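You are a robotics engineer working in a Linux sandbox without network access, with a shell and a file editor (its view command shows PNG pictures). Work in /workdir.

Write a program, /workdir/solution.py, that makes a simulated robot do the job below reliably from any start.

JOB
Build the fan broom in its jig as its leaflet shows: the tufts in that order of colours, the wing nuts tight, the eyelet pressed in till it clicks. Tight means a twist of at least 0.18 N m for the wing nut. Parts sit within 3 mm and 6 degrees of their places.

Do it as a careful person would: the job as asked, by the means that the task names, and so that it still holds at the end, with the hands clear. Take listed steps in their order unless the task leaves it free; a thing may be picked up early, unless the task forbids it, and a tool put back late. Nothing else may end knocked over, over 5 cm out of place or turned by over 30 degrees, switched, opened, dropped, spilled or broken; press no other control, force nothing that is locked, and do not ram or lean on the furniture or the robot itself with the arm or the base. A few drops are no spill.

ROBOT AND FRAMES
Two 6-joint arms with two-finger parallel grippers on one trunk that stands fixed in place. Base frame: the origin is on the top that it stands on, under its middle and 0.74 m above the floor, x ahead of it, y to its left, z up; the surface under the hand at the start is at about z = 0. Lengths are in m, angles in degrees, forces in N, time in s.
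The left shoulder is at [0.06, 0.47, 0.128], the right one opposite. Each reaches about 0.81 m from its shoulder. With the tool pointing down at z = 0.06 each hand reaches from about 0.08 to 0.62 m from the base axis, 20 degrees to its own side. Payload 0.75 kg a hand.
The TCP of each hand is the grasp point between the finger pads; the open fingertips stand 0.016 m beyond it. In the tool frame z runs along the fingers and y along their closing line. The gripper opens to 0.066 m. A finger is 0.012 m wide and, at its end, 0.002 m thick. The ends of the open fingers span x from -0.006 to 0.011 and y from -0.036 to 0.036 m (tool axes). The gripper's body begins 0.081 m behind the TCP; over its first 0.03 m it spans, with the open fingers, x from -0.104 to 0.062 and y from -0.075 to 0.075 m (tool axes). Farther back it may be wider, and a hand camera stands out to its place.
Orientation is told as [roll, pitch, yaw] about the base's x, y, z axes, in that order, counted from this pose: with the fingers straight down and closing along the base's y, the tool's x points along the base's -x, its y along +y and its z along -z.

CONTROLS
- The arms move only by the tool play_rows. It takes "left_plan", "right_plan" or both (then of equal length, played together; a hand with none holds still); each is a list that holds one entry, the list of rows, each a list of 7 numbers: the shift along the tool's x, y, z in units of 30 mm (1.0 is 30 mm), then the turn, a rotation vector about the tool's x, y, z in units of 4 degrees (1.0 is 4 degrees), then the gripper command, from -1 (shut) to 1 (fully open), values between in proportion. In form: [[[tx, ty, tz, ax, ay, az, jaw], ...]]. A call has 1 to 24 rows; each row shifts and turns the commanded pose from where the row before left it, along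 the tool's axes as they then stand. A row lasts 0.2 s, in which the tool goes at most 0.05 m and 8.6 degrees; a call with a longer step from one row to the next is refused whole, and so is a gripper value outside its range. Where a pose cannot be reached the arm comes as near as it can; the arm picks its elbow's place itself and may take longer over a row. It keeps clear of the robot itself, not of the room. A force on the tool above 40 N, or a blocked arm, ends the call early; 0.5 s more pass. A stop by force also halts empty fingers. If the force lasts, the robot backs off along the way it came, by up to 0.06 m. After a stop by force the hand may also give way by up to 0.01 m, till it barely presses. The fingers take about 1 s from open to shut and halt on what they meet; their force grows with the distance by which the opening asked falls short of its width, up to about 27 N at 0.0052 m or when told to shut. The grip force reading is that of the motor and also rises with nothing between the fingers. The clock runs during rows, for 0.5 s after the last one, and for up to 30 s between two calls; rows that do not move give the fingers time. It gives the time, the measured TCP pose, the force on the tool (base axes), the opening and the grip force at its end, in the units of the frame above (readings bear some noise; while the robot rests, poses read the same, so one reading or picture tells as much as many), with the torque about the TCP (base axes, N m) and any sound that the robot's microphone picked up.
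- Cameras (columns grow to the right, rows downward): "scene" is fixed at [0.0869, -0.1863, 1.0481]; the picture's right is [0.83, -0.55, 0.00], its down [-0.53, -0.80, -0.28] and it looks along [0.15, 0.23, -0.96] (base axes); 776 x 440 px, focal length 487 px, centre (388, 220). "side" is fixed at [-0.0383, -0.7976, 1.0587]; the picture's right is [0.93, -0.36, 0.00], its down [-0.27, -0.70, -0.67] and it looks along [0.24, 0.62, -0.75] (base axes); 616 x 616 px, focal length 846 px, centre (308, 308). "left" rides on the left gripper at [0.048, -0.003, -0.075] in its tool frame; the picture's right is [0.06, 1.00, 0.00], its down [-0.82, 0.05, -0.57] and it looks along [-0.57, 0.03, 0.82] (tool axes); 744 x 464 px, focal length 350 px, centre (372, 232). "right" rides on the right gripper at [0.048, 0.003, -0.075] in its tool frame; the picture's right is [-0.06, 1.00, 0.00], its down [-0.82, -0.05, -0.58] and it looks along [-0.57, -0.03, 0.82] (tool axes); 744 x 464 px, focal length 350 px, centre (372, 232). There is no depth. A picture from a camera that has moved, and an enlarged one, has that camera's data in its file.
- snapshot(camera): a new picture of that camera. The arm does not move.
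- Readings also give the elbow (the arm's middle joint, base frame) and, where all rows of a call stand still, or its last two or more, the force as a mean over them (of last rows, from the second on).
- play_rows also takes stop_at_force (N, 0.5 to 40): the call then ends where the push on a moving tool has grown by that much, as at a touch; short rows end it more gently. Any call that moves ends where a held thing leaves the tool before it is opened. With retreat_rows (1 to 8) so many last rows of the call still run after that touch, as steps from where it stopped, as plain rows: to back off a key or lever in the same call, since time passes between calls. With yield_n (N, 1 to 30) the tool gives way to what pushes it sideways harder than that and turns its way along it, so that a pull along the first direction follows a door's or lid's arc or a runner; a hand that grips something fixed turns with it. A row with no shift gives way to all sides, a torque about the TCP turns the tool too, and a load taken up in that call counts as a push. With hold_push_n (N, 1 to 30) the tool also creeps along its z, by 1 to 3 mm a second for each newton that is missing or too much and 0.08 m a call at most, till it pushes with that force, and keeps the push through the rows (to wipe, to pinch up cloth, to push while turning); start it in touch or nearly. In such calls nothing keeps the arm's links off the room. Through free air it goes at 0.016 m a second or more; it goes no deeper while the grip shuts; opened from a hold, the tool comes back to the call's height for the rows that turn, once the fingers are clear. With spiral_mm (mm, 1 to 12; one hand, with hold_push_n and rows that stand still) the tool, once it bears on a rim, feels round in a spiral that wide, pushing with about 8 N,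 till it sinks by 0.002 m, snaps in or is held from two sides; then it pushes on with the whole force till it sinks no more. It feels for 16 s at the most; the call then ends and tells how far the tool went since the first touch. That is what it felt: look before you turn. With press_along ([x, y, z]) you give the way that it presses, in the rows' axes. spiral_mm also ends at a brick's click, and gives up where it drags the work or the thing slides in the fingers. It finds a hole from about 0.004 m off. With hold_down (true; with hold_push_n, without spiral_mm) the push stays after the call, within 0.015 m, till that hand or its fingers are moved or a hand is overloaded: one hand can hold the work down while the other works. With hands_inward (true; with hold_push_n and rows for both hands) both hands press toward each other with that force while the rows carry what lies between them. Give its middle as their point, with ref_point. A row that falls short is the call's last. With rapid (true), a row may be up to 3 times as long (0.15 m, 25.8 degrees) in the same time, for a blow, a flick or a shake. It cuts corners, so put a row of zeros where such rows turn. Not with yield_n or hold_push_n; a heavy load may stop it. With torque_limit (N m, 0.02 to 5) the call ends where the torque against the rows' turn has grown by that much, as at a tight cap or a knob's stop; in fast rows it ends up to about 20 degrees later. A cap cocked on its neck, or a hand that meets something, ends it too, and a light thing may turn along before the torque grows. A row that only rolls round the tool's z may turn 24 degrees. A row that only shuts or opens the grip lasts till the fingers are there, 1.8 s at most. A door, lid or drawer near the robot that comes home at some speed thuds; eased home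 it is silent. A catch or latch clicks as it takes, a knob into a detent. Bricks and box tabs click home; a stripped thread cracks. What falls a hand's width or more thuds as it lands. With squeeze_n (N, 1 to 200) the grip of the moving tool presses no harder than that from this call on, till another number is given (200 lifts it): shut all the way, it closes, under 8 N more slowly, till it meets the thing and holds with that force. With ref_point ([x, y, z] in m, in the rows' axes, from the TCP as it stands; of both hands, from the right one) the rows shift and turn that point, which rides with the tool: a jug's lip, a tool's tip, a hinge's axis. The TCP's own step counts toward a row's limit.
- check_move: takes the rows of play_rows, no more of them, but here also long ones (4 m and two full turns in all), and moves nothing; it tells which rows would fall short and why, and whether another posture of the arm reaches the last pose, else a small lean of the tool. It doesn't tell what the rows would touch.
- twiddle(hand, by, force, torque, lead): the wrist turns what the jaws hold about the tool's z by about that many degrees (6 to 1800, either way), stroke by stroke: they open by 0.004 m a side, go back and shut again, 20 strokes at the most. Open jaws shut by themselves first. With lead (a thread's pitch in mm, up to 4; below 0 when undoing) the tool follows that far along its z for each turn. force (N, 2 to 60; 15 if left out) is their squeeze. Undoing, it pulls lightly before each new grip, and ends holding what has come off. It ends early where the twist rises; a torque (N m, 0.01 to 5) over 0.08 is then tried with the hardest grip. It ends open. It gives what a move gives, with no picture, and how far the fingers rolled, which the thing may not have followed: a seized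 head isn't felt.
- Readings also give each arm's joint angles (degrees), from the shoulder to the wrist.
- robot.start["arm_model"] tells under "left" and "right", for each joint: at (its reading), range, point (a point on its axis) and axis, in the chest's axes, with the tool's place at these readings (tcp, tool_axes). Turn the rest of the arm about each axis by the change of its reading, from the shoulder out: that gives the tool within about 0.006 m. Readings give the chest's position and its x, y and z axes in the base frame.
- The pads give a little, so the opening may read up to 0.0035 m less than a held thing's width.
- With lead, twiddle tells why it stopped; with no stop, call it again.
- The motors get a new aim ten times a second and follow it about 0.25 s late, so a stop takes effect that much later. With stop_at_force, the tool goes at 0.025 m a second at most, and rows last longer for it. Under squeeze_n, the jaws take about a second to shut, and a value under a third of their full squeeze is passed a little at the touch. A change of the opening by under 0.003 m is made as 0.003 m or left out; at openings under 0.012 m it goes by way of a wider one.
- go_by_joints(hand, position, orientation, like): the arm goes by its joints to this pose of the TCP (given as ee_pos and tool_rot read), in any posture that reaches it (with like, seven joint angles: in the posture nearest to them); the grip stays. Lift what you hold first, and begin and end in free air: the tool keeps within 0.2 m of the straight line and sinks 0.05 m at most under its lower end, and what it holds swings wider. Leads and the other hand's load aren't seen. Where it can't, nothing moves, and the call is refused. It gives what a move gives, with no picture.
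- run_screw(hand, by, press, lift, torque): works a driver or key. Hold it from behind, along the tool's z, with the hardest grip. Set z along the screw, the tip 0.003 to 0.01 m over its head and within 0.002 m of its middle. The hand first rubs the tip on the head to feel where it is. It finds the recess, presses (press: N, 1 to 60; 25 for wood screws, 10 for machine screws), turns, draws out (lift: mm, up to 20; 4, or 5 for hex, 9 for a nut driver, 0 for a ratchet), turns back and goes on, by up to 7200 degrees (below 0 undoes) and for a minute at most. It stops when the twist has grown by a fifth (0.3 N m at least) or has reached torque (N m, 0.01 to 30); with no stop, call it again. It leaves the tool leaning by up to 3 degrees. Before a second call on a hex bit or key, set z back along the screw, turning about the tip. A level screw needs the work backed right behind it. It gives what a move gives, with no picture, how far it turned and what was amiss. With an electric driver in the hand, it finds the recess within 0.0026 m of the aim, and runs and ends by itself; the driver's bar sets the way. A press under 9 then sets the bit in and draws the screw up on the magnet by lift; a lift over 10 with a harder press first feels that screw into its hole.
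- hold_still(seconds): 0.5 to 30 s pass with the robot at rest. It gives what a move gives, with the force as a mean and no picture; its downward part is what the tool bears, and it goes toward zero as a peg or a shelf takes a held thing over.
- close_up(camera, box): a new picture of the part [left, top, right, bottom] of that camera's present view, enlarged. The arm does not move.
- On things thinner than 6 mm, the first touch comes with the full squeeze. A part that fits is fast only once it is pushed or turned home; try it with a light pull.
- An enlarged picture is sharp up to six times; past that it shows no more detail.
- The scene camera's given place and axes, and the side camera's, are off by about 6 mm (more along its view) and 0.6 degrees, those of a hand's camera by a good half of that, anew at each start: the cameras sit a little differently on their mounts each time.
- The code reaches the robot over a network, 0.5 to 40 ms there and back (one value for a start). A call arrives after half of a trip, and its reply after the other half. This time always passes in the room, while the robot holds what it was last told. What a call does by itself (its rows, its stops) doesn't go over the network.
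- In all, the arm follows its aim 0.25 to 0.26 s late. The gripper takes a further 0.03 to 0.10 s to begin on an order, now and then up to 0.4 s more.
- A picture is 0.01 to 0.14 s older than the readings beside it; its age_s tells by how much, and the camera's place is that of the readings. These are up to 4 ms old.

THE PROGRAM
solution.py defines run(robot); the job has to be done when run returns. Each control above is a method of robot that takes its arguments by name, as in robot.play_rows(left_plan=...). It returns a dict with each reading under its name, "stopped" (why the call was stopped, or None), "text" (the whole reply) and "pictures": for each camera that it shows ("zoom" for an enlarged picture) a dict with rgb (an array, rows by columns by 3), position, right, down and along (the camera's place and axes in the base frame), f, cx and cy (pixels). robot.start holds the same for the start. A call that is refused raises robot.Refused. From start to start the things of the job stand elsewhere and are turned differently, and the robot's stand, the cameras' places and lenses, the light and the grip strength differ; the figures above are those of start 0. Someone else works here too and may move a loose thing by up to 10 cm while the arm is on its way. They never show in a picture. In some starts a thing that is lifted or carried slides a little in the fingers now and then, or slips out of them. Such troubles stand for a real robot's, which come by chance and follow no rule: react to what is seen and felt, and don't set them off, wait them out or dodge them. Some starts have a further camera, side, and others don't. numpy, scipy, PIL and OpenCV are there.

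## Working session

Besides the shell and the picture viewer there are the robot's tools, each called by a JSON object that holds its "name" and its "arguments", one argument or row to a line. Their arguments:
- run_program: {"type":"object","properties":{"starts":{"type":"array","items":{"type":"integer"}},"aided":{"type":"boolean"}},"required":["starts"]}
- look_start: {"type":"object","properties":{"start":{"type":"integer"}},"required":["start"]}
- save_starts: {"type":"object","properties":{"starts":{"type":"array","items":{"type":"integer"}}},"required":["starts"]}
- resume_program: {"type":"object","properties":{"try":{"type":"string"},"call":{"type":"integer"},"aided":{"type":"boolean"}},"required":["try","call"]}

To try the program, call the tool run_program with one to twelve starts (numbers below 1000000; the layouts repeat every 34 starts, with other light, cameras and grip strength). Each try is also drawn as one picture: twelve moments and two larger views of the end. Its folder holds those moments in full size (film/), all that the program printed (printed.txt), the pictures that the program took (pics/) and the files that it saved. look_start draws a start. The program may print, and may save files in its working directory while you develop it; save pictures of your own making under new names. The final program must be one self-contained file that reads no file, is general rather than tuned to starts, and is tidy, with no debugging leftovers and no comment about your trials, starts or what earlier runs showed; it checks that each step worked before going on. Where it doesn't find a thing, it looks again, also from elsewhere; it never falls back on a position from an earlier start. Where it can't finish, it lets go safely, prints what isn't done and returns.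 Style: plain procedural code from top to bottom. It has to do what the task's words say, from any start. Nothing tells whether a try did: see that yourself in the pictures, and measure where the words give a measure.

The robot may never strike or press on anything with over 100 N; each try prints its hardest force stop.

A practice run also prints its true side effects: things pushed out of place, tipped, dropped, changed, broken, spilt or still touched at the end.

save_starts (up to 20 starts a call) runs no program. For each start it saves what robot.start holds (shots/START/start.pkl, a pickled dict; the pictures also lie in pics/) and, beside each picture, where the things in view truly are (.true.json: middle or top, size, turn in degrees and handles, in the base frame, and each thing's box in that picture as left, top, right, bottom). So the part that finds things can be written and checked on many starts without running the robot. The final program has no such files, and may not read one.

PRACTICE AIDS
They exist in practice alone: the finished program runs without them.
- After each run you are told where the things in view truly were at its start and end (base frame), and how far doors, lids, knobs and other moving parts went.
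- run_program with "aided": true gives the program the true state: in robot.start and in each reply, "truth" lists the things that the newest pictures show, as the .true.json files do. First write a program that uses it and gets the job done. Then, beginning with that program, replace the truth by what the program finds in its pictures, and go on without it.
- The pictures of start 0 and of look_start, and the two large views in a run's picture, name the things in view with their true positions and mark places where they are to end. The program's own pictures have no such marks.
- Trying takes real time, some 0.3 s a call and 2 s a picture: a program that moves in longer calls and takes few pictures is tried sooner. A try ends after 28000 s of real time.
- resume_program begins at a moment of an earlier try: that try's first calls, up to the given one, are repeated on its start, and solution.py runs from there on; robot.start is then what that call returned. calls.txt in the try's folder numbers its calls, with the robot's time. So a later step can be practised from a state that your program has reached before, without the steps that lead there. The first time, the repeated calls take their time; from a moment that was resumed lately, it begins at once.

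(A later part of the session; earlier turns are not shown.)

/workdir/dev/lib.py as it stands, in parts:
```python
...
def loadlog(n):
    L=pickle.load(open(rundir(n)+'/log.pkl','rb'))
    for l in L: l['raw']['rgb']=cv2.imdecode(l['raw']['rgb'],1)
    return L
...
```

{"name": "run_program", "arguments": {
  "starts": [206,208,209,211,213,214,216,217,219,220,222,224]
}}

```text
start 206: the program ran to its end; ended at 2135 s after 1925 calls; force stops 0; side effects: none; picture: runs/058_start206/film.png
truly, at the start (base frame, m): green bound tuft middle [0.165, -0.012, 0.007], turned 71.0 degrees; red bound tuft middle [0.493, 0.324, 0.007], turned -90.0 degrees; yellow bound tuft middle [0.096, 0.236, 0.007], turned 90.0 degrees; blue bound tuft middle [0.433, 0.265, 0.007], turned -90.0 degrees; yellow bound tuft middle [0.625, 0.323, 0.007], turned 162.0 degrees; red bound tuft middle [0.246, 0.442, 0.007], turned -149.0 degrees; green bound tuft middle [0.302, 0.213, 0.007], turned -22.0 degrees; clamp bar middle [0.273, -0.304, 0.005], turned -78.0 degrees; washer middle [0.51, -0.155, 0.013], turned -90.0 degrees; washer middle [0.51, -0.21, 0.013], turned -90.0 degrees; washer middle [0.51, -0.265, 0.013], turned -90.0 degrees; wing nut middle [0.125, -0.239, 0.007], turned 68.0 degrees; wing nut middle [0.547, -0.071, 0.007], turned 90.0 degrees; wing nut middle [0.127, -0.144, 0.007], turned -175.0 degrees; hanging eyelet middle [0.435, -0.304, 0.011], turned 136.0 degrees; broom stock middle [0.385, -0.075, 0.033], turned -90.0 degrees
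truly, at the end (base frame, m): green bound tuft middle [0.491, 0.056, 0.027], turned -125.0 degrees; red bound tuft middle [0.461, 0.075, 0.027], turned -115.0 degrees; yellow bound tuft middle [0.347, 0.084, 0.027], turned -76.0 degrees; blue bound tuft middle [0.384, 0.089, 0.027], turned -88.0 degrees; yellow bound tuft middle [0.422, 0.085, 0.027], turned -101.0 degrees; red bound tuft middle [0.313, 0.073, 0.027], turned -66.0 degrees; green bound tuft middle [0.281, 0.054, 0.027], turned -53.0 degrees; clamp bar middle [0.386, -0.002, 0.038], turned -90.0 degrees; washer middle [0.386, -0.006, 0.044], turned -98.0 degrees; washer middle [0.304, -0.013, 0.044], turned 122.0 degrees; washer middle [0.469, -0.013, 0.044], turned -105.0 degrees; wing nut middle [0.386, -0.006, 0.055], turned -166.0 degrees; wing nut middle [0.468, -0.014, 0.055], turned -19.0 degrees; wing nut middle [0.303, -0.013, 0.055], turned 69.0 degrees; hanging eyelet middle [0.385, -0.174, 0.029], turned 166.0 degrees; top flange middle [0.375, -0.69, 0.009], turned -90.0 degrees
The broom is built.

start 208: the program ran to its end; ended at 1971 s after 2196 calls; force stops 0; side effects: none; picture: runs/058_start208/film.png
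truly, at the start (base frame, m): green bound tuft middle [0.313, 0.349, 0.007], turned -97.0 degrees; red bound tuft middle [0.454, 0.183, 0.007], turned -8.0 degrees; yellow bound tuft middle [0.147, 0.327, 0.007], turned -150.0 degrees; blue bound tuft middle [0.483, 0.357, 0.007], turned -100.0 degrees; yellow bound tuft middle [0.584, 0.402, 0.007], turned -96.0 degrees; red bound tuft middle [0.222, 0.214, 0.007], turned -6.0 degrees; green bound tuft middle [0.387, 0.363, 0.007], turned -89.0 degrees; clamp bar middle [0.262, -0.319, 0.005], turned -92.0 degrees; washer middle [0.51, -0.155, 0.013], turned -90.0 degrees; washer middle [0.512, -0.221, 0.013], turned -91.0 degrees; washer middle [0.51, -0.265, 0.013], turned -90.0 degrees; wing nut middle [0.095, 0.052, 0.007], turned -45.0 degrees; wing nut middle [0.135, -0.056, 0.007], turned -169.0 degrees; wing nut middle [0.244, -0.199, 0.007], turned -124.0 degrees; hanging eyelet middle [0.139, -0.216, 0.011], turned 15.0 degrees; broom stock middle [0.385, -0.075, 0.033], turned -90.0 degrees
truly, at the end (base frame, m): green bound tuft middle [0.281, 0.056, 0.027], turned -54.0 degrees; red bound tuft middle [0.459, 0.074, 0.027], turned -114.0 degrees; yellow bound tuft middle [0.423, 0.085, 0.027], turned -102.0 degrees; blue bound tuft middle [0.386, 0.09, 0.027], turned -90.0 degrees; yellow bound tuft middle [0.349, 0.086, 0.027], turned -78.0 degrees; red bound tuft middle [0.314, 0.075, 0.027], turned -66.0 degrees; green bound tuft middle [0.493, 0.054, 0.027], turned -128.0 degrees; clamp bar middle [0.386, -0.001, 0.038], turned -91.0 degrees; washer middle [0.386, -0.005, 0.044], turned -123.0 degrees; washer middle [0.468, -0.013, 0.044], turned -116.0 degrees; washer middle [0.303, -0.011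, 0.044], turned -76.0 degrees; wing nut middle [0.469, -0.014, 0.055], turned -10.0 degrees; wing nut middle [0.303, -0.012, 0.055], turned -156.0 degrees; wing nut middle [0.386, -0.005, 0.055], turned -164.0 degrees; hanging eyelet middle [0.384, -0.173, 0.029], turned -23.0 degrees; top flange middle [0.375, -0.69, 0.009], turned -90.0 degrees
The broom is built.

start 209: the program ran to its end; ended at 2043 s after 2006 calls; force stops 0; side effects: none; picture: runs/058_start209/film.png
truly, at the start (base frame, m): green bound tuft middle [0.026, 0.164, 0.007], turned -56.0 degrees; red bound tuft middle [0.493, 0.324, 0.007], turned -90.0 degrees; yellow bound tuft middle [0.221, 0.356, 0.007], turned -106.0 degrees; blue bound tuft middle [0.44, 0.339, 0.007], turned -91.0 degrees; yellow bound tuft middle [0.566, 0.363, 0.007], turned -95.0 degrees; red bound tuft middle [0.181, 0.006, 0.007], turned 78.0 degrees; green bound tuft middle [0.344, 0.351, 0.007], turned -97.0 degrees; clamp bar middle [0.253, -0.266, 0.005], turned -5.0 degrees; washer middle [0.51, -0.155, 0.013], turned -90.0 degrees; washer middle [0.51, -0.21, 0.013], turned -90.0 degrees; washer middle [0.512, -0.253, 0.013], turned -93.0 degrees; wing nut middle [0.37, -0.273, 0.007], turned 65.0 degrees; wing nut middle [0.141, -0.198, 0.007], turned 88.0 degrees; wing nut middle [0.566, -0.296, 0.007], turned 50.0 degrees; hanging eyelet middle [0.498, -0.331, 0.011], turned 0.0 degrees; broom stock middle [0.385, -0.075, 0.033], turned -90.0 degrees
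truly, at the end (base frame, m): green bound tuft middle [0.492, 0.055, 0.027], turned -127.0 degrees; red bound tuft middle [0.314, 0.074, 0.027], turned -67.0 degrees; yellow bound tuft middle [0.424, 0.086, 0.027], turned -103.0 degrees; blue bound tuft middle [0.386, 0.091, 0.027], turned -90.0 degrees; yellow bound tuft middle [0.349, 0.086, 0.027], turned -78.0 degrees; red bound tuft middle [0.46, 0.074, 0.027], turned -115.0 degrees; green bound tuft middle [0.282, 0.056, 0.027], turned -55.0 degrees; clamp bar middle [0.386, -0.002, 0.038], turned -90.0 degrees; washer middle [0.303, -0.012, 0.044], turned -44.0 degrees; washer middle [0.386, -0.005, 0.044], turned -11.0 degrees; washer middle [0.468, -0.012, 0.044], turned -115.0 degrees; wing nut middle [0.386, -0.006, 0.055], turned 3.0 degrees; wing nut middle [0.468, -0.013, 0.055], turned 174.0 degrees; wing nut middle [0.303, -0.013, 0.055], turned -177.0 degrees; hanging eyelet middle [0.385, -0.174, 0.029], turned -50.0 degrees; top flange middle [0.375, -0.69, 0.009], turned -90.0 degrees
The broom is built.

start 211: the program ran to its end; ended at 2032 s after 1670 calls; force stops 0; side effects: none; picture: runs/058_start211/film.png
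truly, at the start (base frame, m): green bound tuft middle [0.177, 0.045, 0.007], turned 48.0 degrees; red bound tuft middle [0.462, 0.324, 0.007], turned -96.0 degrees; yellow bound tuft middle [0.098, 0.296, 0.007], turned -40.0 degrees; blue bound tuft middle [0.331, 0.171, 0.007], turned -6.0 degrees; yellow bound tuft middle [0.645, 0.307, 0.007], turned -99.0 degrees; red bound tuft middle [0.308, 0.35, 0.007], turned -74.0 degrees; green bound tuft middle [0.39, 0.305, 0.007], turned -89.0 degrees; clamp bar middle [0.35, -0.363, 0.005], turned 5.0 degrees; washer middle [0.51, -0.155, 0.013], turned -90.0 degrees; washer middle [0.51, -0.21, 0.013], turned -90.0 degrees; washer middle [0.51, -0.265, 0.013], turned -90.0 degrees; wing nut middle [0.481, -0.367, 0.007], turned -13.0 degrees; wing nut middle [0.247, -0.337, 0.007], turned -149.0 degrees; wing nut middle [0.218, -0.155, 0.007], turned -168.0 degrees; hanging eyelet middle [0.56, -0.29, 0.011], turned -120.0 degrees; broom stock middle [0.385, -0.075, 0.033], turned -90.0 degrees
truly, at the end (base frame, m): green bound tuft middle [0.28, 0.055, 0.027], turned -53.0 degrees; red bound tuft middle [0.457, 0.075, 0.027], turned -113.0 degrees; yellow bound tuft middle [0.347, 0.085, 0.027], turned -77.0 degrees; blue bound tuft middle [0.384, 0.09, 0.027], turned -89.0 degrees; yellow bound tuft middle [0.422, 0.086, 0.027], turned -102.0 degrees; red bound tuft middle [0.312, 0.073, 0.027], turned -65.0 degrees; green bound tuft middle [0.49, 0.056, 0.027], turned -126.0 degrees; clamp bar middle [0.385, -0.002, 0.038], turned -90.0 degrees; washer middle [0.303, -0.013, 0.044], turned 60.0 degrees; washer middle [0.469, -0.013, 0.044], turned 50.0 degrees; washer middle [0.385, -0.005, 0.044],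 turned -92.0 degrees; wing nut middle [0.468, -0.013, 0.055], turned 169.0 degrees; wing nut middle [0.385, -0.006, 0.055], turned -153.0 degrees; wing nut middle [0.303, -0.014, 0.055], turned -133.0 degrees; hanging eyelet middle [0.386, -0.174, 0.029], turned 31.0 degrees; top flange middle [0.375, -0.69, 0.009], turned -90.0 degrees
The broom is built.

start 213: the program ran to its end; ended at 3249 s after 1996 calls; force stops 0; side effects: none; picture: runs/058_start213/film.png
truly, at the start (base frame, m): green bound tuft middle [0.331, 0.324, 0.007], turned -90.0 degrees; red bound tuft middle [0.457, 0.351, 0.007], turned -83.0 degrees; yellow bound tuft middle [0.15, 0.217, 0.007], turned 119.0 degrees; blue bound tuft middle [0.451, 0.181, 0.007], turned 171.0 degrees; yellow bound tuft middle [0.614, 0.366, 0.007], turned -135.0 degrees; red bound tuft middle [0.257, 0.291, 0.007], turned -79.0 degrees; green bound tuft middle [0.39, 0.335, 0.007], turned -87.0 degrees; clamp bar middle [0.293, -0.402, 0.005], turned 103.0 degrees; washer middle [0.51, -0.155, 0.013], turned -90.0 degrees; washer middle [0.51, -0.221, 0.013], turned -93.0 degrees; washer middle [0.51, -0.265, 0.013], turned -90.0 degrees; wing nut middle [0.207, 0.095, 0.007], turned -146.0 degrees; wing nut middle [0.222, -0.222, 0.007], turned 133.0 degrees; wing nut middle [0.395, -0.262, 0.007], turned 71.0 degrees; hanging eyelet middle [0.547, -0.343, 0.011], turned -95.0 degrees; broom stock middle [0.385, -0.075, 0.033], turned -90.0 degrees
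truly, at the end (base frame, m): green bound tuft middle [0.492, 0.056, 0.027], turned -127.0 degrees; red bound tuft middle [0.458, 0.075, 0.027], turned -114.0 degrees; yellow bound tuft middle [0.348, 0.086, 0.027], turned -78.0 degrees; blue bound tuft middle [0.385, 0.091, 0.027], turned -89.0 degrees; yellow bound tuft middle [0.423, 0.086, 0.027], turned -102.0 degrees; red bound tuft middle [0.313, 0.075, 0.027], turned -66.0 degrees; green bound tuft middle [0.281, 0.057, 0.027], turned -54.0 degrees; clamp bar middle [0.386, -0.002, 0.038], turned -90.0 degrees; washer middle [0.303, -0.012, 0.044], turned 41.0 degrees; washer middle [0.386, -0.005, 0.044], turned -105.0 degrees; washer middle [0.468, -0.013, 0.044], turned -116.0 degrees; wing nut middle [0.386, -0.006, 0.055], turned -173.0 degrees; wing nut middle [0.303, -0.013, 0.055], turned -96.0 degrees; wing nut middle [0.468, -0.013, 0.055], turned -175.0 degrees; hanging eyelet middle [0.385, -0.174, 0.029], turned -129.0 degrees; top flange middle [0.375, -0.69, 0.009], turned -90.0 degrees
The broom is built.

start 214: the program ran to its end; ended at 2172 s after 1961 calls; force stops 0; side effects: none; picture: runs/058_start214/film.png
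truly, at the start (base frame, m): green bound tuft middle [0.307, 0.356, 0.007], turned -106.0 degrees; red bound tuft middle [0.509, 0.325, 0.007], turned -94.0 degrees; yellow bound tuft middle [0.136, -0.041, 0.007], turned 58.0 degrees; blue bound tuft middle [0.437, 0.296, 0.007], turned -89.0 degrees; yellow bound tuft middle [0.606, 0.321, 0.007], turned -118.0 degrees; red bound tuft middle [0.209, 0.395, 0.007], turned -98.0 degrees; green bound tuft middle [0.186, 0.18, 0.007], turned -39.0 degrees; clamp bar middle [0.248, -0.391, 0.005], turned 89.0 degrees; washer middle [0.512, -0.168, 0.013], turned -86.0 degrees; washer middle [0.513, -0.224, 0.013], turned -89.0 degrees; washer middle [0.512, -0.264, 0.013], turned -86.0 degrees; wing nut middle [0.245, -0.055, 0.007], turned -178.0 degrees; wing nut middle [0.459, -0.393, 0.007], turned -166.0 degrees; wing nut middle [0.573, -0.288, 0.007], turned 16.0 degrees; hanging eyelet middle [0.23, -0.206, 0.011], turned 79.0 degrees; broom stock middle [0.385, -0.075, 0.033], turned -90.0 degrees
truly, at the end (base frame, m): green bound tuft middle [0.28, 0.055, 0.027], turned -53.0 degrees; red bound tuft middle [0.312, 0.073, 0.027], turned -65.0 degrees; yellow bound tuft middle [0.423, 0.086, 0.027], turned -102.0 degrees; blue bound tuft middle [0.384, 0.089, 0.027], turned -89.0 degrees; yellow bound tuft middle [0.347, 0.085, 0.027], turned -77.0 degrees; red bound tuft middle [0.457, 0.075, 0.027], turned -113.0 degrees; green bound tuft middle [0.49, 0.056, 0.027], turned -126.0 degrees; clamp bar middle [0.385, -0.002, 0.038], turned -90.0 degrees; washer middle [0.386, -0.005, 0.044], turned 68.0 degrees; washer middle [0.468, -0.012, 0.044], turned -106.0 degrees; washer middle [0.303, -0.012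, 0.044], turned 128.0 degrees; wing nut middle [0.385, -0.006, 0.055], turned -157.0 degrees; wing nut middle [0.468, -0.013, 0.055], turned 168.0 degrees; wing nut middle [0.303, -0.013, 0.055], turned 146.0 degrees; hanging eyelet middle [0.386, -0.174, 0.029], turned 90.0 degrees; top flange middle [0.375, -0.69, 0.009], turned -90.0 degrees
The broom is built.

start 216: the program ran to its end; ended at 2124 s after 1818 calls; force stops 0; side effects: none; picture: runs/058_start216/film.png
truly, at the start (base frame, m): green bound tuft middle [0.234, 0.309, 0.007], turned 2.0 degrees; red bound tuft middle [0.529, 0.368, 0.007], turned -95.0 degrees; yellow bound tuft middle [0.245, 0.475, 0.007], turned 157.0 degrees; blue bound tuft middle [0.453, 0.305, 0.007], turned -94.0 degrees; yellow bound tuft middle [0.634, 0.262, 0.007], turned -112.0 degrees; red bound tuft middle [0.205, 0.135, 0.007], turned -170.0 degrees; green bound tuft middle [0.384, 0.319, 0.007], turned -97.0 degrees; clamp bar middle [0.381, -0.452, 0.005], turned 55.0 degrees; washer middle [0.51, -0.155, 0.013], turned -90.0 degrees; washer middle [0.512, -0.206, 0.013], turned -90.0 degrees; washer middle [0.512, -0.244, 0.013], turned -86.0 degrees; wing nut middle [0.173, -0.063, 0.007], turned -141.0 degrees; wing nut middle [0.3, -0.3, 0.007], turned 165.0 degrees; wing nut middle [0.198, 0.004, 0.007], turned -49.0 degrees; hanging eyelet middle [0.229, -0.102, 0.011], turned -135.0 degrees; broom stock middle [0.385, -0.075, 0.033], turned -90.0 degrees
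truly, at the end (base frame, m): green bound tuft middle [0.282, 0.057, 0.027], turned -54.0 degrees; red bound tuft middle [0.315, 0.075, 0.027], turned -67.0 degrees; yellow bound tuft middle [0.424, 0.086, 0.027], turned -102.0 degrees; blue bound tuft middle [0.386, 0.09, 0.027], turned -89.0 degrees; yellow bound tuft middle [0.35, 0.086, 0.027], turned -78.0 degrees; red bound tuft middle [0.459, 0.073, 0.027], turned -115.0 degrees; green bound tuft middle [0.492, 0.054, 0.027], turned -127.0 degrees; clamp bar middle [0.386, -0.002, 0.038], turned -90.0 degrees; washer middle [0.304, -0.011, 0.044], turned 75.0 degrees; washer middle [0.386, -0.005, 0.044], turned 62.0 degrees; washer middle [0.469, -0.013, 0.044], turned -115.0 degrees; wing nut middle [0.303, -0.012, 0.055], turned 48.0 degrees; wing nut middle [0.468, -0.014, 0.055], turned 174.0 degrees; wing nut middle [0.386, -0.006, 0.055], turned -169.0 degrees; hanging eyelet middle [0.384, -0.174, 0.029], turned -123.0 degrees; top flange middle [0.375, -0.69, 0.009], turned -90.0 degrees
The broom is built.

start 217: the program ran to its end; ended at 2283 s after 2091 calls; force stops 1, the hardest at 43 N; side effects: none; picture: runs/058_start217/film.png
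truly, at the start (base frame, m): green bound tuft middle [0.255, 0.308, 0.007], turned -100.0 degrees; red bound tuft middle [0.458, 0.268, 0.007], turned -93.0 degrees; yellow bound tuft middle [0.158, 0.242, 0.007], turned -95.0 degrees; blue bound tuft middle [0.39, 0.307, 0.007], turned -91.0 degrees; yellow bound tuft middle [0.623, 0.316, 0.007], turned -139.0 degrees; red bound tuft middle [0.111, -0.045, 0.007], turned 109.0 degrees; green bound tuft middle [0.326, 0.289, 0.007], turned -91.0 degrees; clamp bar middle [0.431, -0.414, 0.005], turned 83.0 degrees; washer middle [0.463, -0.203, 0.013], turned -89.0 degrees; washer middle [0.46, -0.26, 0.013], turned -90.0 degrees; washer middle [0.458, -0.299, 0.013], turned -87.0 degrees; wing nut middle [0.276, 0.152, 0.007], turned -154.0 degrees; wing nut middle [0.284, -0.278, 0.007], turned -99.0 degrees; wing nut middle [0.193, -0.165, 0.007], turned 71.0 degrees; hanging eyelet middle [0.162, -0.349, 0.011], turned 109.0 degrees; broom stock middle [0.335, -0.125, 0.033], turned -90.0 degrees
truly, at the end (base frame, m): green bound tuft middle [0.443, 0.002, 0.027], turned -128.0 degrees; red bound tuft middle [0.41, 0.022, 0.027], turned -115.0 degrees; yellow bound tuft middle [0.299, 0.034, 0.027], turned -78.0 degrees; blue bound tuft middle [0.336, 0.038, 0.027], turned -90.0 degrees; yellow bound tuft middle [0.374, 0.034, 0.027], turned -103.0 degrees; red bound tuft middle [0.265, 0.023, 0.027], turned -66.0 degrees; green bound tuft middle [0.232, 0.005, 0.027], turned -54.0 degrees; clamp bar middle [0.336, -0.054, 0.038], turned -91.0 degrees; washer middle [0.254, -0.062, 0.044], turned -134.0 degrees; washer middle [0.419, -0.065, 0.044], turned 135.0 degrees; washer middle [0.336, -0.056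, 0.044], turned -151.0 degrees; wing nut middle [0.336, -0.057, 0.055], turned -157.0 degrees; wing nut middle [0.419, -0.065, 0.055], turned 168.0 degrees; hanging eyelet middle [0.334, -0.225, 0.029], turned 75.0 degrees; top flange middle [0.325, -0.74, 0.009], turned -90.0 degrees; small raffia spool middle [0.42, -0.8, 0.025], turned -90.0 degrees
The broom is built.

start 219: the program ran to its end; ended at 2208 s after 2187 calls; force stops 0; side effects: none; picture: runs/058_start219/film.png
truly, at the start (base frame, m): green bound tuft middle [0.331, 0.324, 0.007], turned -90.0 degrees; red bound tuft middle [0.214, 0.131, 0.007], turned 76.0 degrees; yellow bound tuft middle [0.143, 0.323, 0.007], turned -136.0 degrees; blue bound tuft middle [0.47, 0.246, 0.007], turned -111.0 degrees; yellow bound tuft middle [0.567, 0.369, 0.007], turned -88.0 degrees; red bound tuft middle [0.26, 0.331, 0.007], turned -88.0 degrees; green bound tuft middle [0.385, 0.324, 0.007], turned -90.0 degrees; clamp bar middle [0.161, -0.115, 0.005], turned -100.0 degrees; washer middle [0.514, -0.156, 0.013], turned -90.0 degrees; washer middle [0.512, -0.207, 0.013], turned -89.0 degrees; washer middle [0.51, -0.265, 0.013], turned -90.0 degrees; wing nut middle [0.179, -0.012, 0.007], turned 64.0 degrees; wing nut middle [0.167, -0.309, 0.007], turned -94.0 degrees; wing nut middle [0.517, -0.084, 0.007], turned 114.0 degrees; hanging eyelet middle [0.473, -0.359, 0.011], turned 6.0 degrees; broom stock middle [0.385, -0.075, 0.033], turned -90.0 degrees
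truly, at the end (base frame, m): green bound tuft middle [0.491, 0.055, 0.027], turned -126.0 degrees; red bound tuft middle [0.312, 0.073, 0.027], turned -65.0 degrees; yellow bound tuft middle [0.348, 0.084, 0.027], turned -77.0 degrees; blue bound tuft middle [0.385, 0.089, 0.027], turned -89.0 degrees; yellow bound tuft middle [0.422, 0.085, 0.027], turned -101.0 degrees; red bound tuft middle [0.458, 0.074, 0.027], turned -114.0 degrees; green bound tuft middle [0.28, 0.054, 0.027], turned -53.0 degrees; clamp bar middle [0.385, -0.002, 0.038], turned -90.0 degrees; washer middle [0.468, -0.013, 0.044], turned -113.0 degrees; washer middle [0.386, -0.005, 0.044], turned 75.0 degrees; washer middle [0.304, -0.013, 0.044], turned -46.0 degrees; wing nut middle [0.303, -0.014, 0.055], turned 24.0 degrees; wing nut middle [0.468, -0.014, 0.055], turned 8.0 degrees; wing nut middle [0.386, -0.006, 0.055], turned -171.0 degrees; hanging eyelet middle [0.386, -0.174, 0.029], turned -39.0 degrees; top flange middle [0.375, -0.69, 0.009], turned -90.0 degrees
The broom is built.

start 220: the program ran to its end; ended at 2228 s after 1845 calls; force stops 0; side effects: none; picture: runs/058_start220/film.png
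truly, at the start (base frame, m): green bound tuft middle [0.358, 0.376, 0.007], turned -106.0 degrees; red bound tuft middle [0.263, 0.157, 0.007], turned 5.0 degrees; yellow bound tuft middle [0.267, 0.322, 0.007], turned -101.0 degrees; blue bound tuft middle [0.439, 0.324, 0.007], turned -90.0 degrees; yellow bound tuft middle [0.614, 0.392, 0.007], turned -171.0 degrees; red bound tuft middle [0.145, 0.019, 0.007], turned 93.0 degrees; green bound tuft middle [0.621, 0.301, 0.007], turned -172.0 degrees; clamp bar middle [0.397, -0.457, 0.005], turned 124.0 degrees; washer middle [0.51, -0.155, 0.013], turned -90.0 degrees; washer middle [0.51, -0.21, 0.013], turned -90.0 degrees; washer middle [0.51, -0.265, 0.013], turned -90.0 degrees; wing nut middle [0.25, -0.242, 0.007], turned 133.0 degrees; wing nut middle [0.223, -0.113, 0.007], turned -64.0 degrees; wing nut middle [0.326, -0.29, 0.007], turned 23.0 degrees; hanging eyelet middle [0.196, -0.312, 0.011], turned 141.0 degrees; broom stock middle [0.385, -0.075, 0.033], turned -90.0 degrees
truly, at the end (base frame, m): green bound tuft middle [0.489, 0.056, 0.027], turned -125.0 degrees; red bound tuft middle [0.457, 0.074, 0.027], turned -113.0 degrees; yellow bound tuft middle [0.42, 0.085, 0.027], turned -101.0 degrees; blue bound tuft middle [0.383, 0.089, 0.027], turned -89.0 degrees; yellow bound tuft middle [0.346, 0.084, 0.027], turned -76.0 degrees; red bound tuft middle [0.31, 0.072, 0.027], turned -64.0 degrees; green bound tuft middle [0.279, 0.054, 0.027], turned -53.0 degrees; clamp bar middle [0.384, -0.003, 0.038], turned -89.0 degrees; washer middle [0.386, -0.006, 0.044], turned -123.0 degrees; washer middle [0.303, -0.014, 0.044], turned -30.0 degrees; washer middle [0.468, -0.013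, 0.044], turned -113.0 degrees; wing nut middle [0.467, -0.013, 0.055], turned 176.0 degrees; wing nut middle [0.302, -0.014, 0.055], turned 82.0 degrees; wing nut middle [0.385, -0.007, 0.055], turned -159.0 degrees; hanging eyelet middle [0.386, -0.175, 0.029], turned 113.0 degrees; top flange middle [0.375, -0.69, 0.009], turned -90.0 degrees
The broom is built.

start 222: the program ran to its end; ended at 1917 s after 2045 calls; force stops 1, the hardest at 45 N; side effects: none; picture: runs/058_start222/film.png
truly, at the start (base frame, m): green bound tuft middle [0.308, 0.359, 0.007], turned -84.0 degrees; red bound tuft middle [0.495, 0.486, 0.007], turned 30.0 degrees; yellow bound tuft middle [0.031, 0.212, 0.007], turned -160.0 degrees; blue bound tuft middle [0.403, 0.277, 0.007], turned -72.0 degrees; yellow bound tuft middle [0.59, 0.301, 0.007], turned 15.0 degrees; red bound tuft middle [0.205, 0.317, 0.007], turned -80.0 degrees; green bound tuft middle [0.226, 0.16, 0.007], turned -1.0 degrees; clamp bar middle [0.276, -0.407, 0.005], turned -98.0 degrees; washer middle [0.462, -0.157, 0.013], turned -93.0 degrees; washer middle [0.46, -0.217, 0.013], turned -90.0 degrees; washer middle [0.46, -0.265, 0.013], turned -90.0 degrees; wing nut middle [0.142, -0.193, 0.007], turned -163.0 degrees; wing nut middle [0.137, -0.018, 0.007], turned -67.0 degrees; wing nut middle [0.304, -0.308, 0.007], turned 61.0 degrees; hanging eyelet middle [0.484, -0.04, 0.011], turned -66.0 degrees; broom stock middle [0.335, -0.075, 0.033], turned -90.0 degrees
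truly, at the end (base frame, m): green bound tuft middle [0.231, 0.057, 0.027], turned -54.0 degrees; red bound tuft middle [0.263, 0.075, 0.027], turned -66.0 degrees; yellow bound tuft middle [0.374, 0.085, 0.027], turned -103.0 degrees; blue bound tuft middle [0.336, 0.09, 0.027], turned -90.0 degrees; yellow bound tuft middle [0.299, 0.086, 0.027], turned -78.0 degrees; red bound tuft middle [0.41, 0.074, 0.027], turned -114.0 degrees; green bound tuft middle [0.442, 0.054, 0.027], turned -127.0 degrees; clamp bar middle [0.336, -0.003, 0.038], turned -90.0 degrees; washer middle [0.419, -0.013, 0.044], turned 69.0 degrees; washer middle [0.337, -0.005, 0.044], turned 137.0 degrees; washer middle [0.254, -0.011, 0.044], turned -59.0 degrees; wing nut middle [0.253, -0.012, 0.055], turned -168.0 degrees; wing nut middle [0.419, -0.014, 0.055], turned -161.0 degrees; wing nut middle [0.336, -0.006, 0.055], turned -157.0 degrees; hanging eyelet middle [0.334, -0.174, 0.029], turned 15.0 degrees; top flange middle [0.325, -0.69, 0.009], turned -90.0 degrees
The broom is built.

start 224: the program ran to its end; ended at 2204 s after 2021 calls; force stops 1, the hardest at 44 N; side effects: none; picture: runs/058_start224/film.png
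truly, at the start (base frame, m): green bound tuft middle [0.058, 0.277, 0.007], turned 90.0 degrees; red bound tuft middle [0.443, 0.274, 0.007], turned -90.0 degrees; yellow bound tuft middle [0.129, 0.216, 0.007], turned -93.0 degrees; blue bound tuft middle [0.356, 0.307, 0.007], turned -87.0 degrees; yellow bound tuft middle [0.535, 0.285, 0.007], turned -98.0 degrees; red bound tuft middle [0.273, 0.267, 0.007], turned 72.0 degrees; green bound tuft middle [0.298, 0.145, 0.007], turned 178.0 degrees; clamp bar middle [0.36, -0.477, 0.005], turned -6.0 degrees; washer middle [0.46, -0.205, 0.013], turned -90.0 degrees; washer middle [0.46, -0.26, 0.013], turned -90.0 degrees; washer middle [0.46, -0.315, 0.013], turned -90.0 degrees; wing nut middle [0.092, 0.059, 0.007], turned -136.0 degrees; wing nut middle [0.267, -0.339, 0.007], turned -39.0 degrees; wing nut middle [0.061, -0.068, 0.007], turned -39.0 degrees; hanging eyelet middle [0.115, -0.164, 0.011], turned -121.0 degrees; broom stock middle [0.335, -0.125, 0.033], turned -90.0 degrees
truly, at the end (base frame, m): green bound tuft middle [0.442, 0.003, 0.027], turned -127.0 degrees; red bound tuft middle [0.41, 0.023, 0.027], turned -114.0 degrees; yellow bound tuft middle [0.372, 0.034, 0.027], turned -101.0 degrees; blue bound tuft middle [0.335, 0.039, 0.027], turned -89.0 degrees; yellow bound tuft middle [0.298, 0.034, 0.027], turned -77.0 degrees; red bound tuft middle [0.263, 0.023, 0.027], turned -65.0 degrees; green bound tuft middle [0.231, 0.005, 0.027], turned -53.0 degrees; clamp bar middle [0.336, -0.054, 0.038], turned -91.0 degrees; washer middle [0.337, -0.056, 0.044], turned 132.0 degrees; washer middle [0.254, -0.063, 0.044], turned 152.0 degrees; washer middle [0.419, -0.065,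 0.044], turned -30.0 degrees; wing nut middle [0.419, -0.065, 0.055], turned 111.0 degrees; wing nut middle [0.336, -0.057, 0.055], turned 174.0 degrees; wing nut middle [0.253, -0.064, 0.055], turned -148.0 degrees; hanging eyelet middle [0.334, -0.225, 0.029], turned -66.0 degrees; top flange middle [0.325, -0.74, 0.009], turned -90.0 degrees
The broom is built.
```

```bash
cd /workdir; MAX=14 python3 dev/sum.py 58 2>&1 | cut -c1-200 | head -120
```

```text
== 206 S Gl@41 BL@46+
== 208 S Rl@50{red tu
== 209 S BL@26{blue t
== 211 S BL@23+ YL@34
== 213 S nl@35 BL@40+
== 214 S Gl@28{green 
== 216 S Rl@31 BL@36+
== 217 S BL@148+ YL@1
== 219 S BL@20+ YL@31
== 220 S Rl@29 BL@34+
== 222 S Gl@25 BL@30+
== 224 S Gl@21 BL@26+
```

View /workdir/runs/058_start217/film.png

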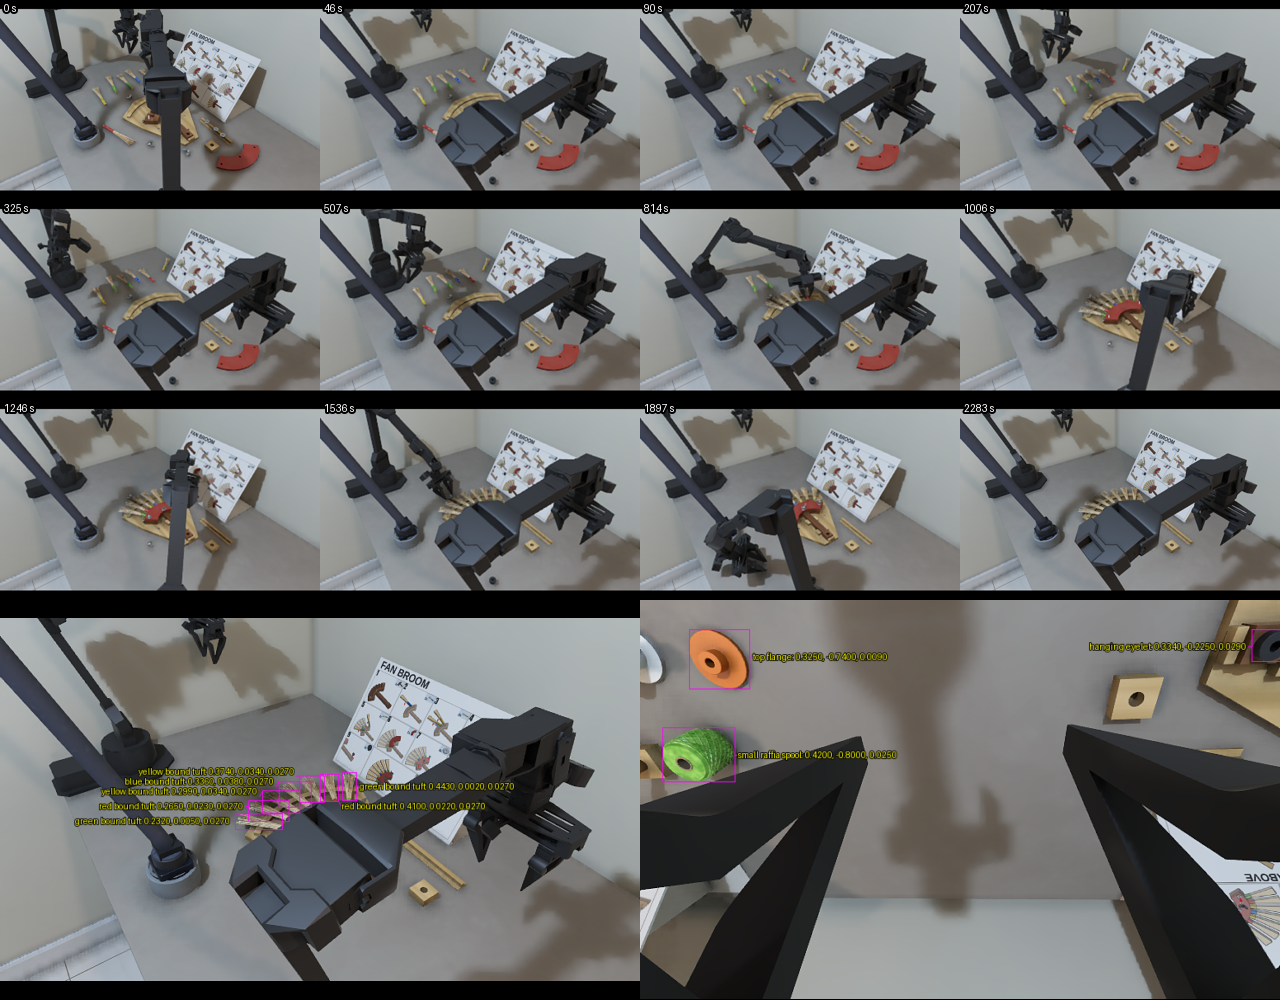

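```bash
cd /workdir; python3 dev/sum.py 58 2>&1 | cut -c1-1100; cat > /tmp/last.py <<'EOF'
import sys
run=int(os.environ['RUN']); ims=[]
for d in sorted(glob.glob('/workdir/runs/%03d_start*'%run)):
    st=int(d.split('start')[-1]); L=loadlog((run,st))
    l=[l for l in L if 'look_at_seat' in l['stack'] and 'stray_tufts' in l['stack']][-1]
    im=u8(l['raw']['rgb']*l['gains']); im=cv2.resize(im[:340,100:644],None,fx=.75,fy=.75,interpolation=cv2.INTER_AREA).copy()
    cv2.putText(im,str(st),(4,18),0,.6,(255,255,0),2); ims.append(im)
while len(ims)%3: ims.append(ims[0]*0)
cv2.imwrite('/workdir/viz/last.png',np.vstack([np.hstack(ims[i:i+3]) for i in range(0,len(ims),3)])[...,::-1])
EOF
cp /tmp/last.py dev/last.py; RUN=58 dev/py < dev/last.py
```

```text
== 206 S Gl@41 BL@46+ YL@57+ YL@68+ RL@79<thud>{left arm did not get there: stopped in row}SI RL@86+ RL@97~+ GL@108+ GL@119~+ cR@130u{clamp sits askew in fingers}SI cR@136~+ wR@150+ wR@164+ wR@178{moved}SI wR@190+ nr@204 nr@209 nR@214+t!T nr@240 nR@245+T nl@267 nR@272+T eR@296+<snap>P real 4418 s
== 208 S Rl@50{red tuft moved}SI Rl@54 BL@59+ YL@70+ YL@81+ RL@92+ RL@103+ GL@114+ GL@125+ cR@136+ wR@148+ wR@160+ wR@174+ nr@186 nl@191 nR@196+T nr@216 nR@221+T nr@241 nR@246+T eR@264+<snap>P real 4446 s
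== 209 S BL@26{blue tuft slip}SI BL@31+ YL@42+ YL@53+ RL@64+ RL@75+ GL@86+ GL@97+ cR@108+ wR@120x+ wR@143+ wR@155+ nr@167 nR@172x+T nr@201 nR@206+T nr@236 nR@241+T eR@259+<snap>P real 4387 s
== 211 S BL@23+ YL@34+ YL@45+ RL@56+ RL@67+ GL@78+ GL@89+ cR@100+ wR@116+ wR@132+ wR@148+ nr@164 nR@169+t!T nr@199? nr@200 nR@205+T nr@231 nR@236+T eR@262+<snap>P real 4293 s
== 213 S nl@35 BL@40+ YL@51+ YL@62+ RL@73{red tuft moved}SI RL@77+ RL@88~+ GL@99+ GL@110~+ cR@121+ wR@133+ wR@145+ wR@157+ nr@169 nr@174 nR@179+T nR@197+T nr@215{moved}SI nwl@267{moved}SI nr@380 nR@385+T eR@403+<snap>P real 6556 s
== 214 S Gl@28{green tuft moved}SI Gl@32 BL@37+ YL@48+ YL@59+ RL@70+ Rl@81 RL@86+ GL@97+ GL@108+ cR@119+ wR@135+ wR@151+ wR@167+ nr@183 nR@188+T nwr@214? nwr@215~ nl@220 nR@225+T nr@251 nR@256+T eR@282+<snap>P real 4783 s
== 216 S Rl@31 BL@36+ YL@47+ YL@58+ RL@69+ RL@80+ GL@93+ GL@106+ cR@119+ wR@135+ wR@151+ wR@167+ nr@183 nR@188+T nr@214 nR@219+T nl@245 nR@250+T{no plan ([-38, -440, 12], 55, 90)}{eyelet lies where no hand can take it}SI eR@293+<snap>P real 4438 s
== 217 S BL@148+ YL@159+ YL@170+ RR@181+ RL@192+ GL@203+ GL@214+ cR@225+ wR@239+ wR@253+ wR@267+ nr@281 nR@286+T nl@308 nR@313+T nr@335 nR@340+T eR@362+[ the force on the tool pa]<snap>P real 4686 s
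== 219 S BL@20+ YL@31{yellow tuft moved}SI YL@33+ YL@44+ RL@55+ RL@66+ GL@79+ GL@92~+{[6,3.5]}-SI- GL@114+{[6,3.2]}-SI- GL@136+ cL@149+ wR@163x+ wR@184+ wR@200+ nr@216 nR@221+T nr@247 nl@252 nR@257+T nr@283 nR@288+T eR@314+<snap>P real 4350 s
== 220 S Rl@29 BL@34+ YL@45+ YL@56+ RR@67{red tuft moved}SI RR@75+ RL@86~+ GL@97+ GL@108+{[6,3.7]}-SI- GL@130{green tuft moved}-SI- GL@134~+ cR@145+ wR@161+ wR@177+ wR@193+ nr@209 nR@214+t!T nr@244 nR@249+T nr@275 nR@280+T eR@306+<snap>P real 4533 s
== 222 S Gl@25 BL@30+ YL@41+ YL@52+ RL@63+ RL@74+ GL@87+ GL@100+ cR@113~+ wR@127+ wR@141+ wR@155+ nl@169? nwl@170? nl@171 nR@176+T nr@198 nR@203+T nr@225? nr@226 nR@231+T eR@253+[ the force on the tool pa]<snap>P real 4238 s
== 224 S Gl@21 BL@26+ YL@37+ YL@48+ RL@59+ RL@70+ GL@83+ GL@94+ cR@107~+ wR@123+ wR@139+ wR@155+ nl@171 nR@176+T{[6,3.2]}L>T nr@216 nr@221 nR@226+T nwr@248 nr@253 nR@258+T eR@280+[ the force on the tool pa]<snap>P real 4671 s
```

View /workdir/viz/last.png

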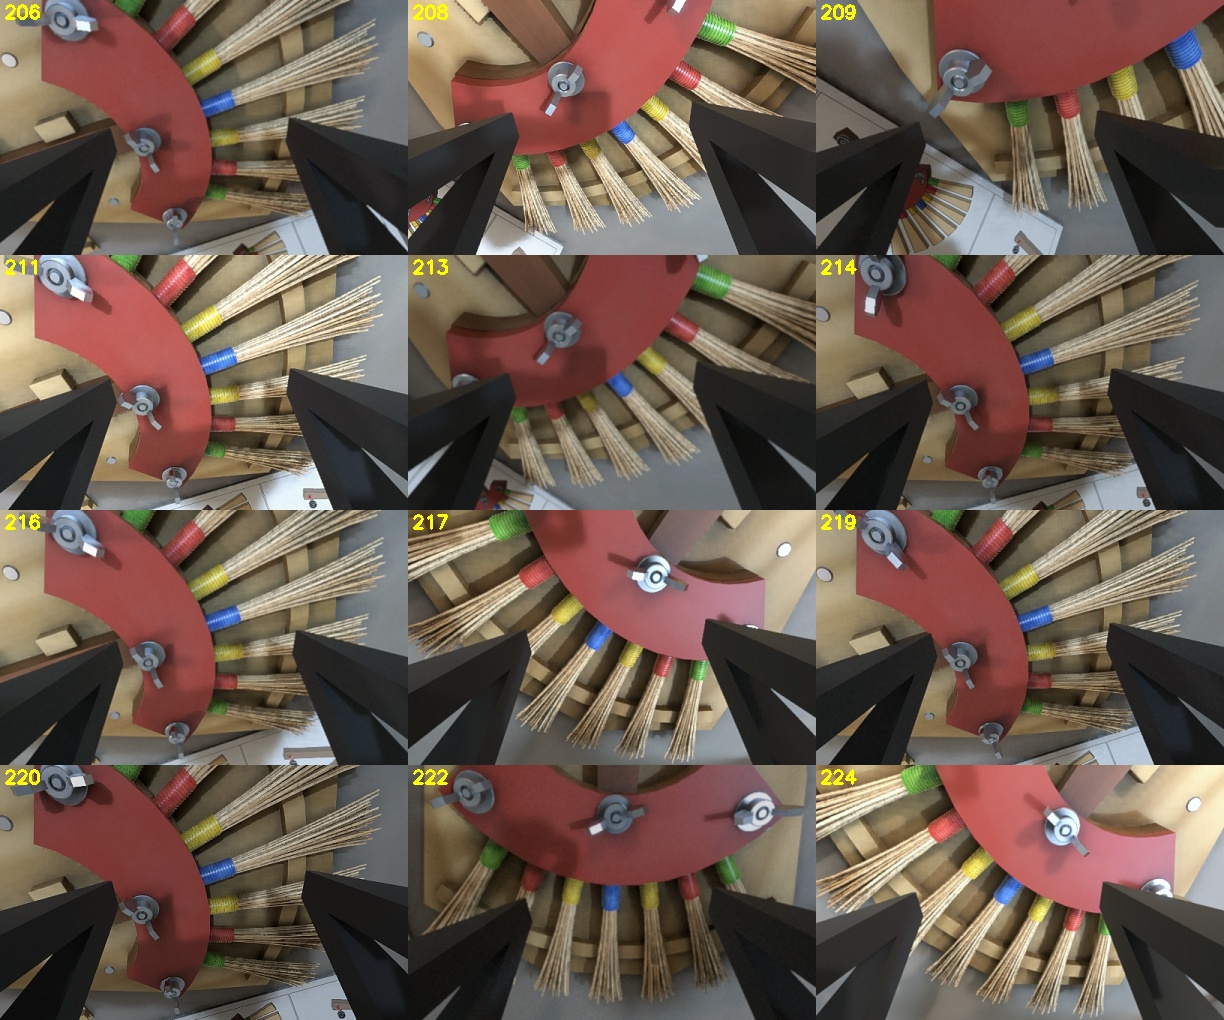

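```bash
cd /workdir; ls runs/058_start217 runs/058_start217/film | head -50; cat runs/058_start217/printed.txt | head; grep -E "look_at_nut|tighten|feels" runs/058_start217/log.txt | cut -c1-160; echo; grep -n -B8 -A14 "thud" runs/058_start206/log.txt | cut -c1-220
```

```text
runs/058_start217:
calls.pkl
calls.txt
film
film.png
log.pkl
log.txt
moments.pkl
pics
printed.txt
solution.py
state.pkl

runs/058_start217/film:
00_0s.png
01_46s.png
02_90s.png
03_207s.png
04_325s.png
05_507s.png
06_814s.png
07_1006s.png
08_1246s.png
09_1536s.png
10_1897s.png
11_2283s.png
The broom is built.
[1224 t1289 p302] look_at_nut foot 51.7 yaw 30 []
[1319 t1459 p302] STOP stopped in row 21 (right hand): the torque grew by the amount asked; the commanded pose is now the measured on ['play_rows', 'roll', 'tig
[1327 t1471 p302] STOP stopped in row 16 (right hand): the torque grew by the amount asked; the commanded pose is now the measured on ['play_rows', 'roll', 'fee
[1329 t1473 p302] STOP stopped in row 1 (right hand): the held thing left the tool; the commanded pose is now the measured one ['play_rows', 'roll', 'feels_tigh
[1336 t1480 p302] STOP stopped in row 7 (right hand): the torque grew by the amount asked; the commanded pose is now the measured one ['play_rows', 'roll', 'fee
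[1337 t1480 p302] feels_tight True
[1338 t1482 p302] STOP stopped in row 1 (right hand): the held thing left the tool; the commanded pose is now the measured one ['play_rows', 'roll', 'tighten']
[1346 t1488 p304] look_at_nut foot 46.0 yaw 168 []
[1346 t1488 p304] tighten True cpu 4.6
[1502 t1640 p329] look_at_nut foot 51.9 yaw 59 [] cpu 3.1
[1598 t1824 p329] STOP stopped in row 18 (right hand): the torque grew by the amount asked; the commanded pose is now the measured on ['play_rows', 'roll', 'tig
[1604 t1835 p329] STOP stopped in row 17 (right hand): the torque grew by the amount asked; the commanded pose is now the measured on ['play_rows', 'roll', 'fee
[1606 t1837 p329] STOP stopped in row 1 (right hand): the held thing left the tool; the commanded pose is now the measured one ['play_rows', 'roll', 'feels_tigh
[1609 t1840 p329] STOP stopped in row 7 (right hand): the torque grew by the amount asked; the commanded pose is now the measured one ['play_rows', 'roll', 'fee
[1610 t1841 p329] feels_tight True
[1611 t1842 p329] STOP stopped in row 1 (right hand): the held thing left the tool; the commanded pose is now the measured one ['play_rows', 'roll', 'tighten']
[1619 t1849 p331] look_at_nut foot 46.3 yaw 23 [] cpu 2.7
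[1619 t1849 p331] tighten True cpu 6.8
[1734 t1980 p356] look_at_nut foot 52.1 yaw 29 [] cpu 2.5
[1827 t2154 p356] STOP stopped in row 23 (right hand): the torque grew by the amount asked; the commanded pose is now the measured on ['play_rows', 'roll', 'tig
[1833 t2163 p356] STOP stopped in row 14 (right hand): the torque grew by the amount asked; the commanded pose is now the measured on ['play_rows', 'roll', 'fee
[1839 t2168 p356] STOP stopped in row 7 (right hand): the torque grew by the amount asked; the commanded pose is now the measured one ['play_rows', 'roll', 'fee
[1840 t2169 p356] feels_tight True
[1848 t2177 p358] look_at_nut foot 46.4 yaw 172 [] cpu 3.2
[1848 t2177 p358] tighten True cpu 6.6

146-[445 t323 p80]   fit fit_coloured tuft 0.97 68 [ 1.6  2.1 -0.8  0.  -0.   1.6]
147-[445 t323 p80]   fit fit_coloured tuft 0.96 67 [-3.7 -3.4 -0.1 -0.1  0.2  1.6]
148-[445 t323 p80] find_again ([200, 411, 7], -58, 0)
149-[448 t325 p81]   fit refit tuft 0.97 68 [ 0.7  0.4  0.1 -0.1  0.1  0.1]
150-[448 t325 p81]   fit refit tuft 0.96 67 [ 0.7  0.4  0.1 -0.  -0.   0.1]
151-[458 t334 p82] held ['pick'] [ 0.8 -0.7 -0.3]  0.96/1  []
152-[458 t334 p82] pick True width 12.9
153-[459 t336 p82] STOP stopped in row 7 (left hand): the held thing left the tool; the commanded pose is now the measured one ['play_rows', 'play', 'glide']
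154:[459 t336 p82] heard: thud
155-[460 t337 p82] travel TROUBLE the left arm did not get there: stopped in row 7 (left hand): the held thing left the tool; the commanded pose is now the measured one
156-[460 t337 p82] try_seat TROUBLE the left arm did not get there: stopped in row 7 (left hand): the held thing left the tool; the commanded pose is now the measured one
157-[460 t337 p82] insert TROUBLE the left arm did not get there: stopped in row 7 (left hand): the held thing left the tool; the commanded pose is now the measured one
158-[460 t337 p82] bring TROUBLE the left arm did not get there: stopped in row 7 (left hand): the held thing left the tool; the commanded pose is now the measured one
159-[465 t341 p83] scan left missing ['tuft']
160-[469 t345 p84] scan left missing []
161-[469 t345 p84] search True [('tuft', ([252, 355, 7], -35, 0))]
162-[477 t358 p86] fit_both [252. 355.   7.] -> [254. 356.   8.] 0.94
163-[477 t358 p86] fit_both [253. 357.   7.] -> [254. 356.   8.] 0.96
164-[477 t358 p86] fit_both [251. 354.  19.] -> [254. 356.   8.] 0.95
165-[477 t358 p86] fit_both [246. 347.  30.] -> [249. 350.  22.] 0.40
166-[477 t358 p86] fit_both [243. 344.  41.] -> [245. 344.  34.] 0.21
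167-[477 t358 p86] fit_both [241. 342.  52.] -> [238. 340.  47.] 0.19
168-[477 t358 p86] fit_both [251. 352.   7.] -> [254. 356.   9.] 0.97
```

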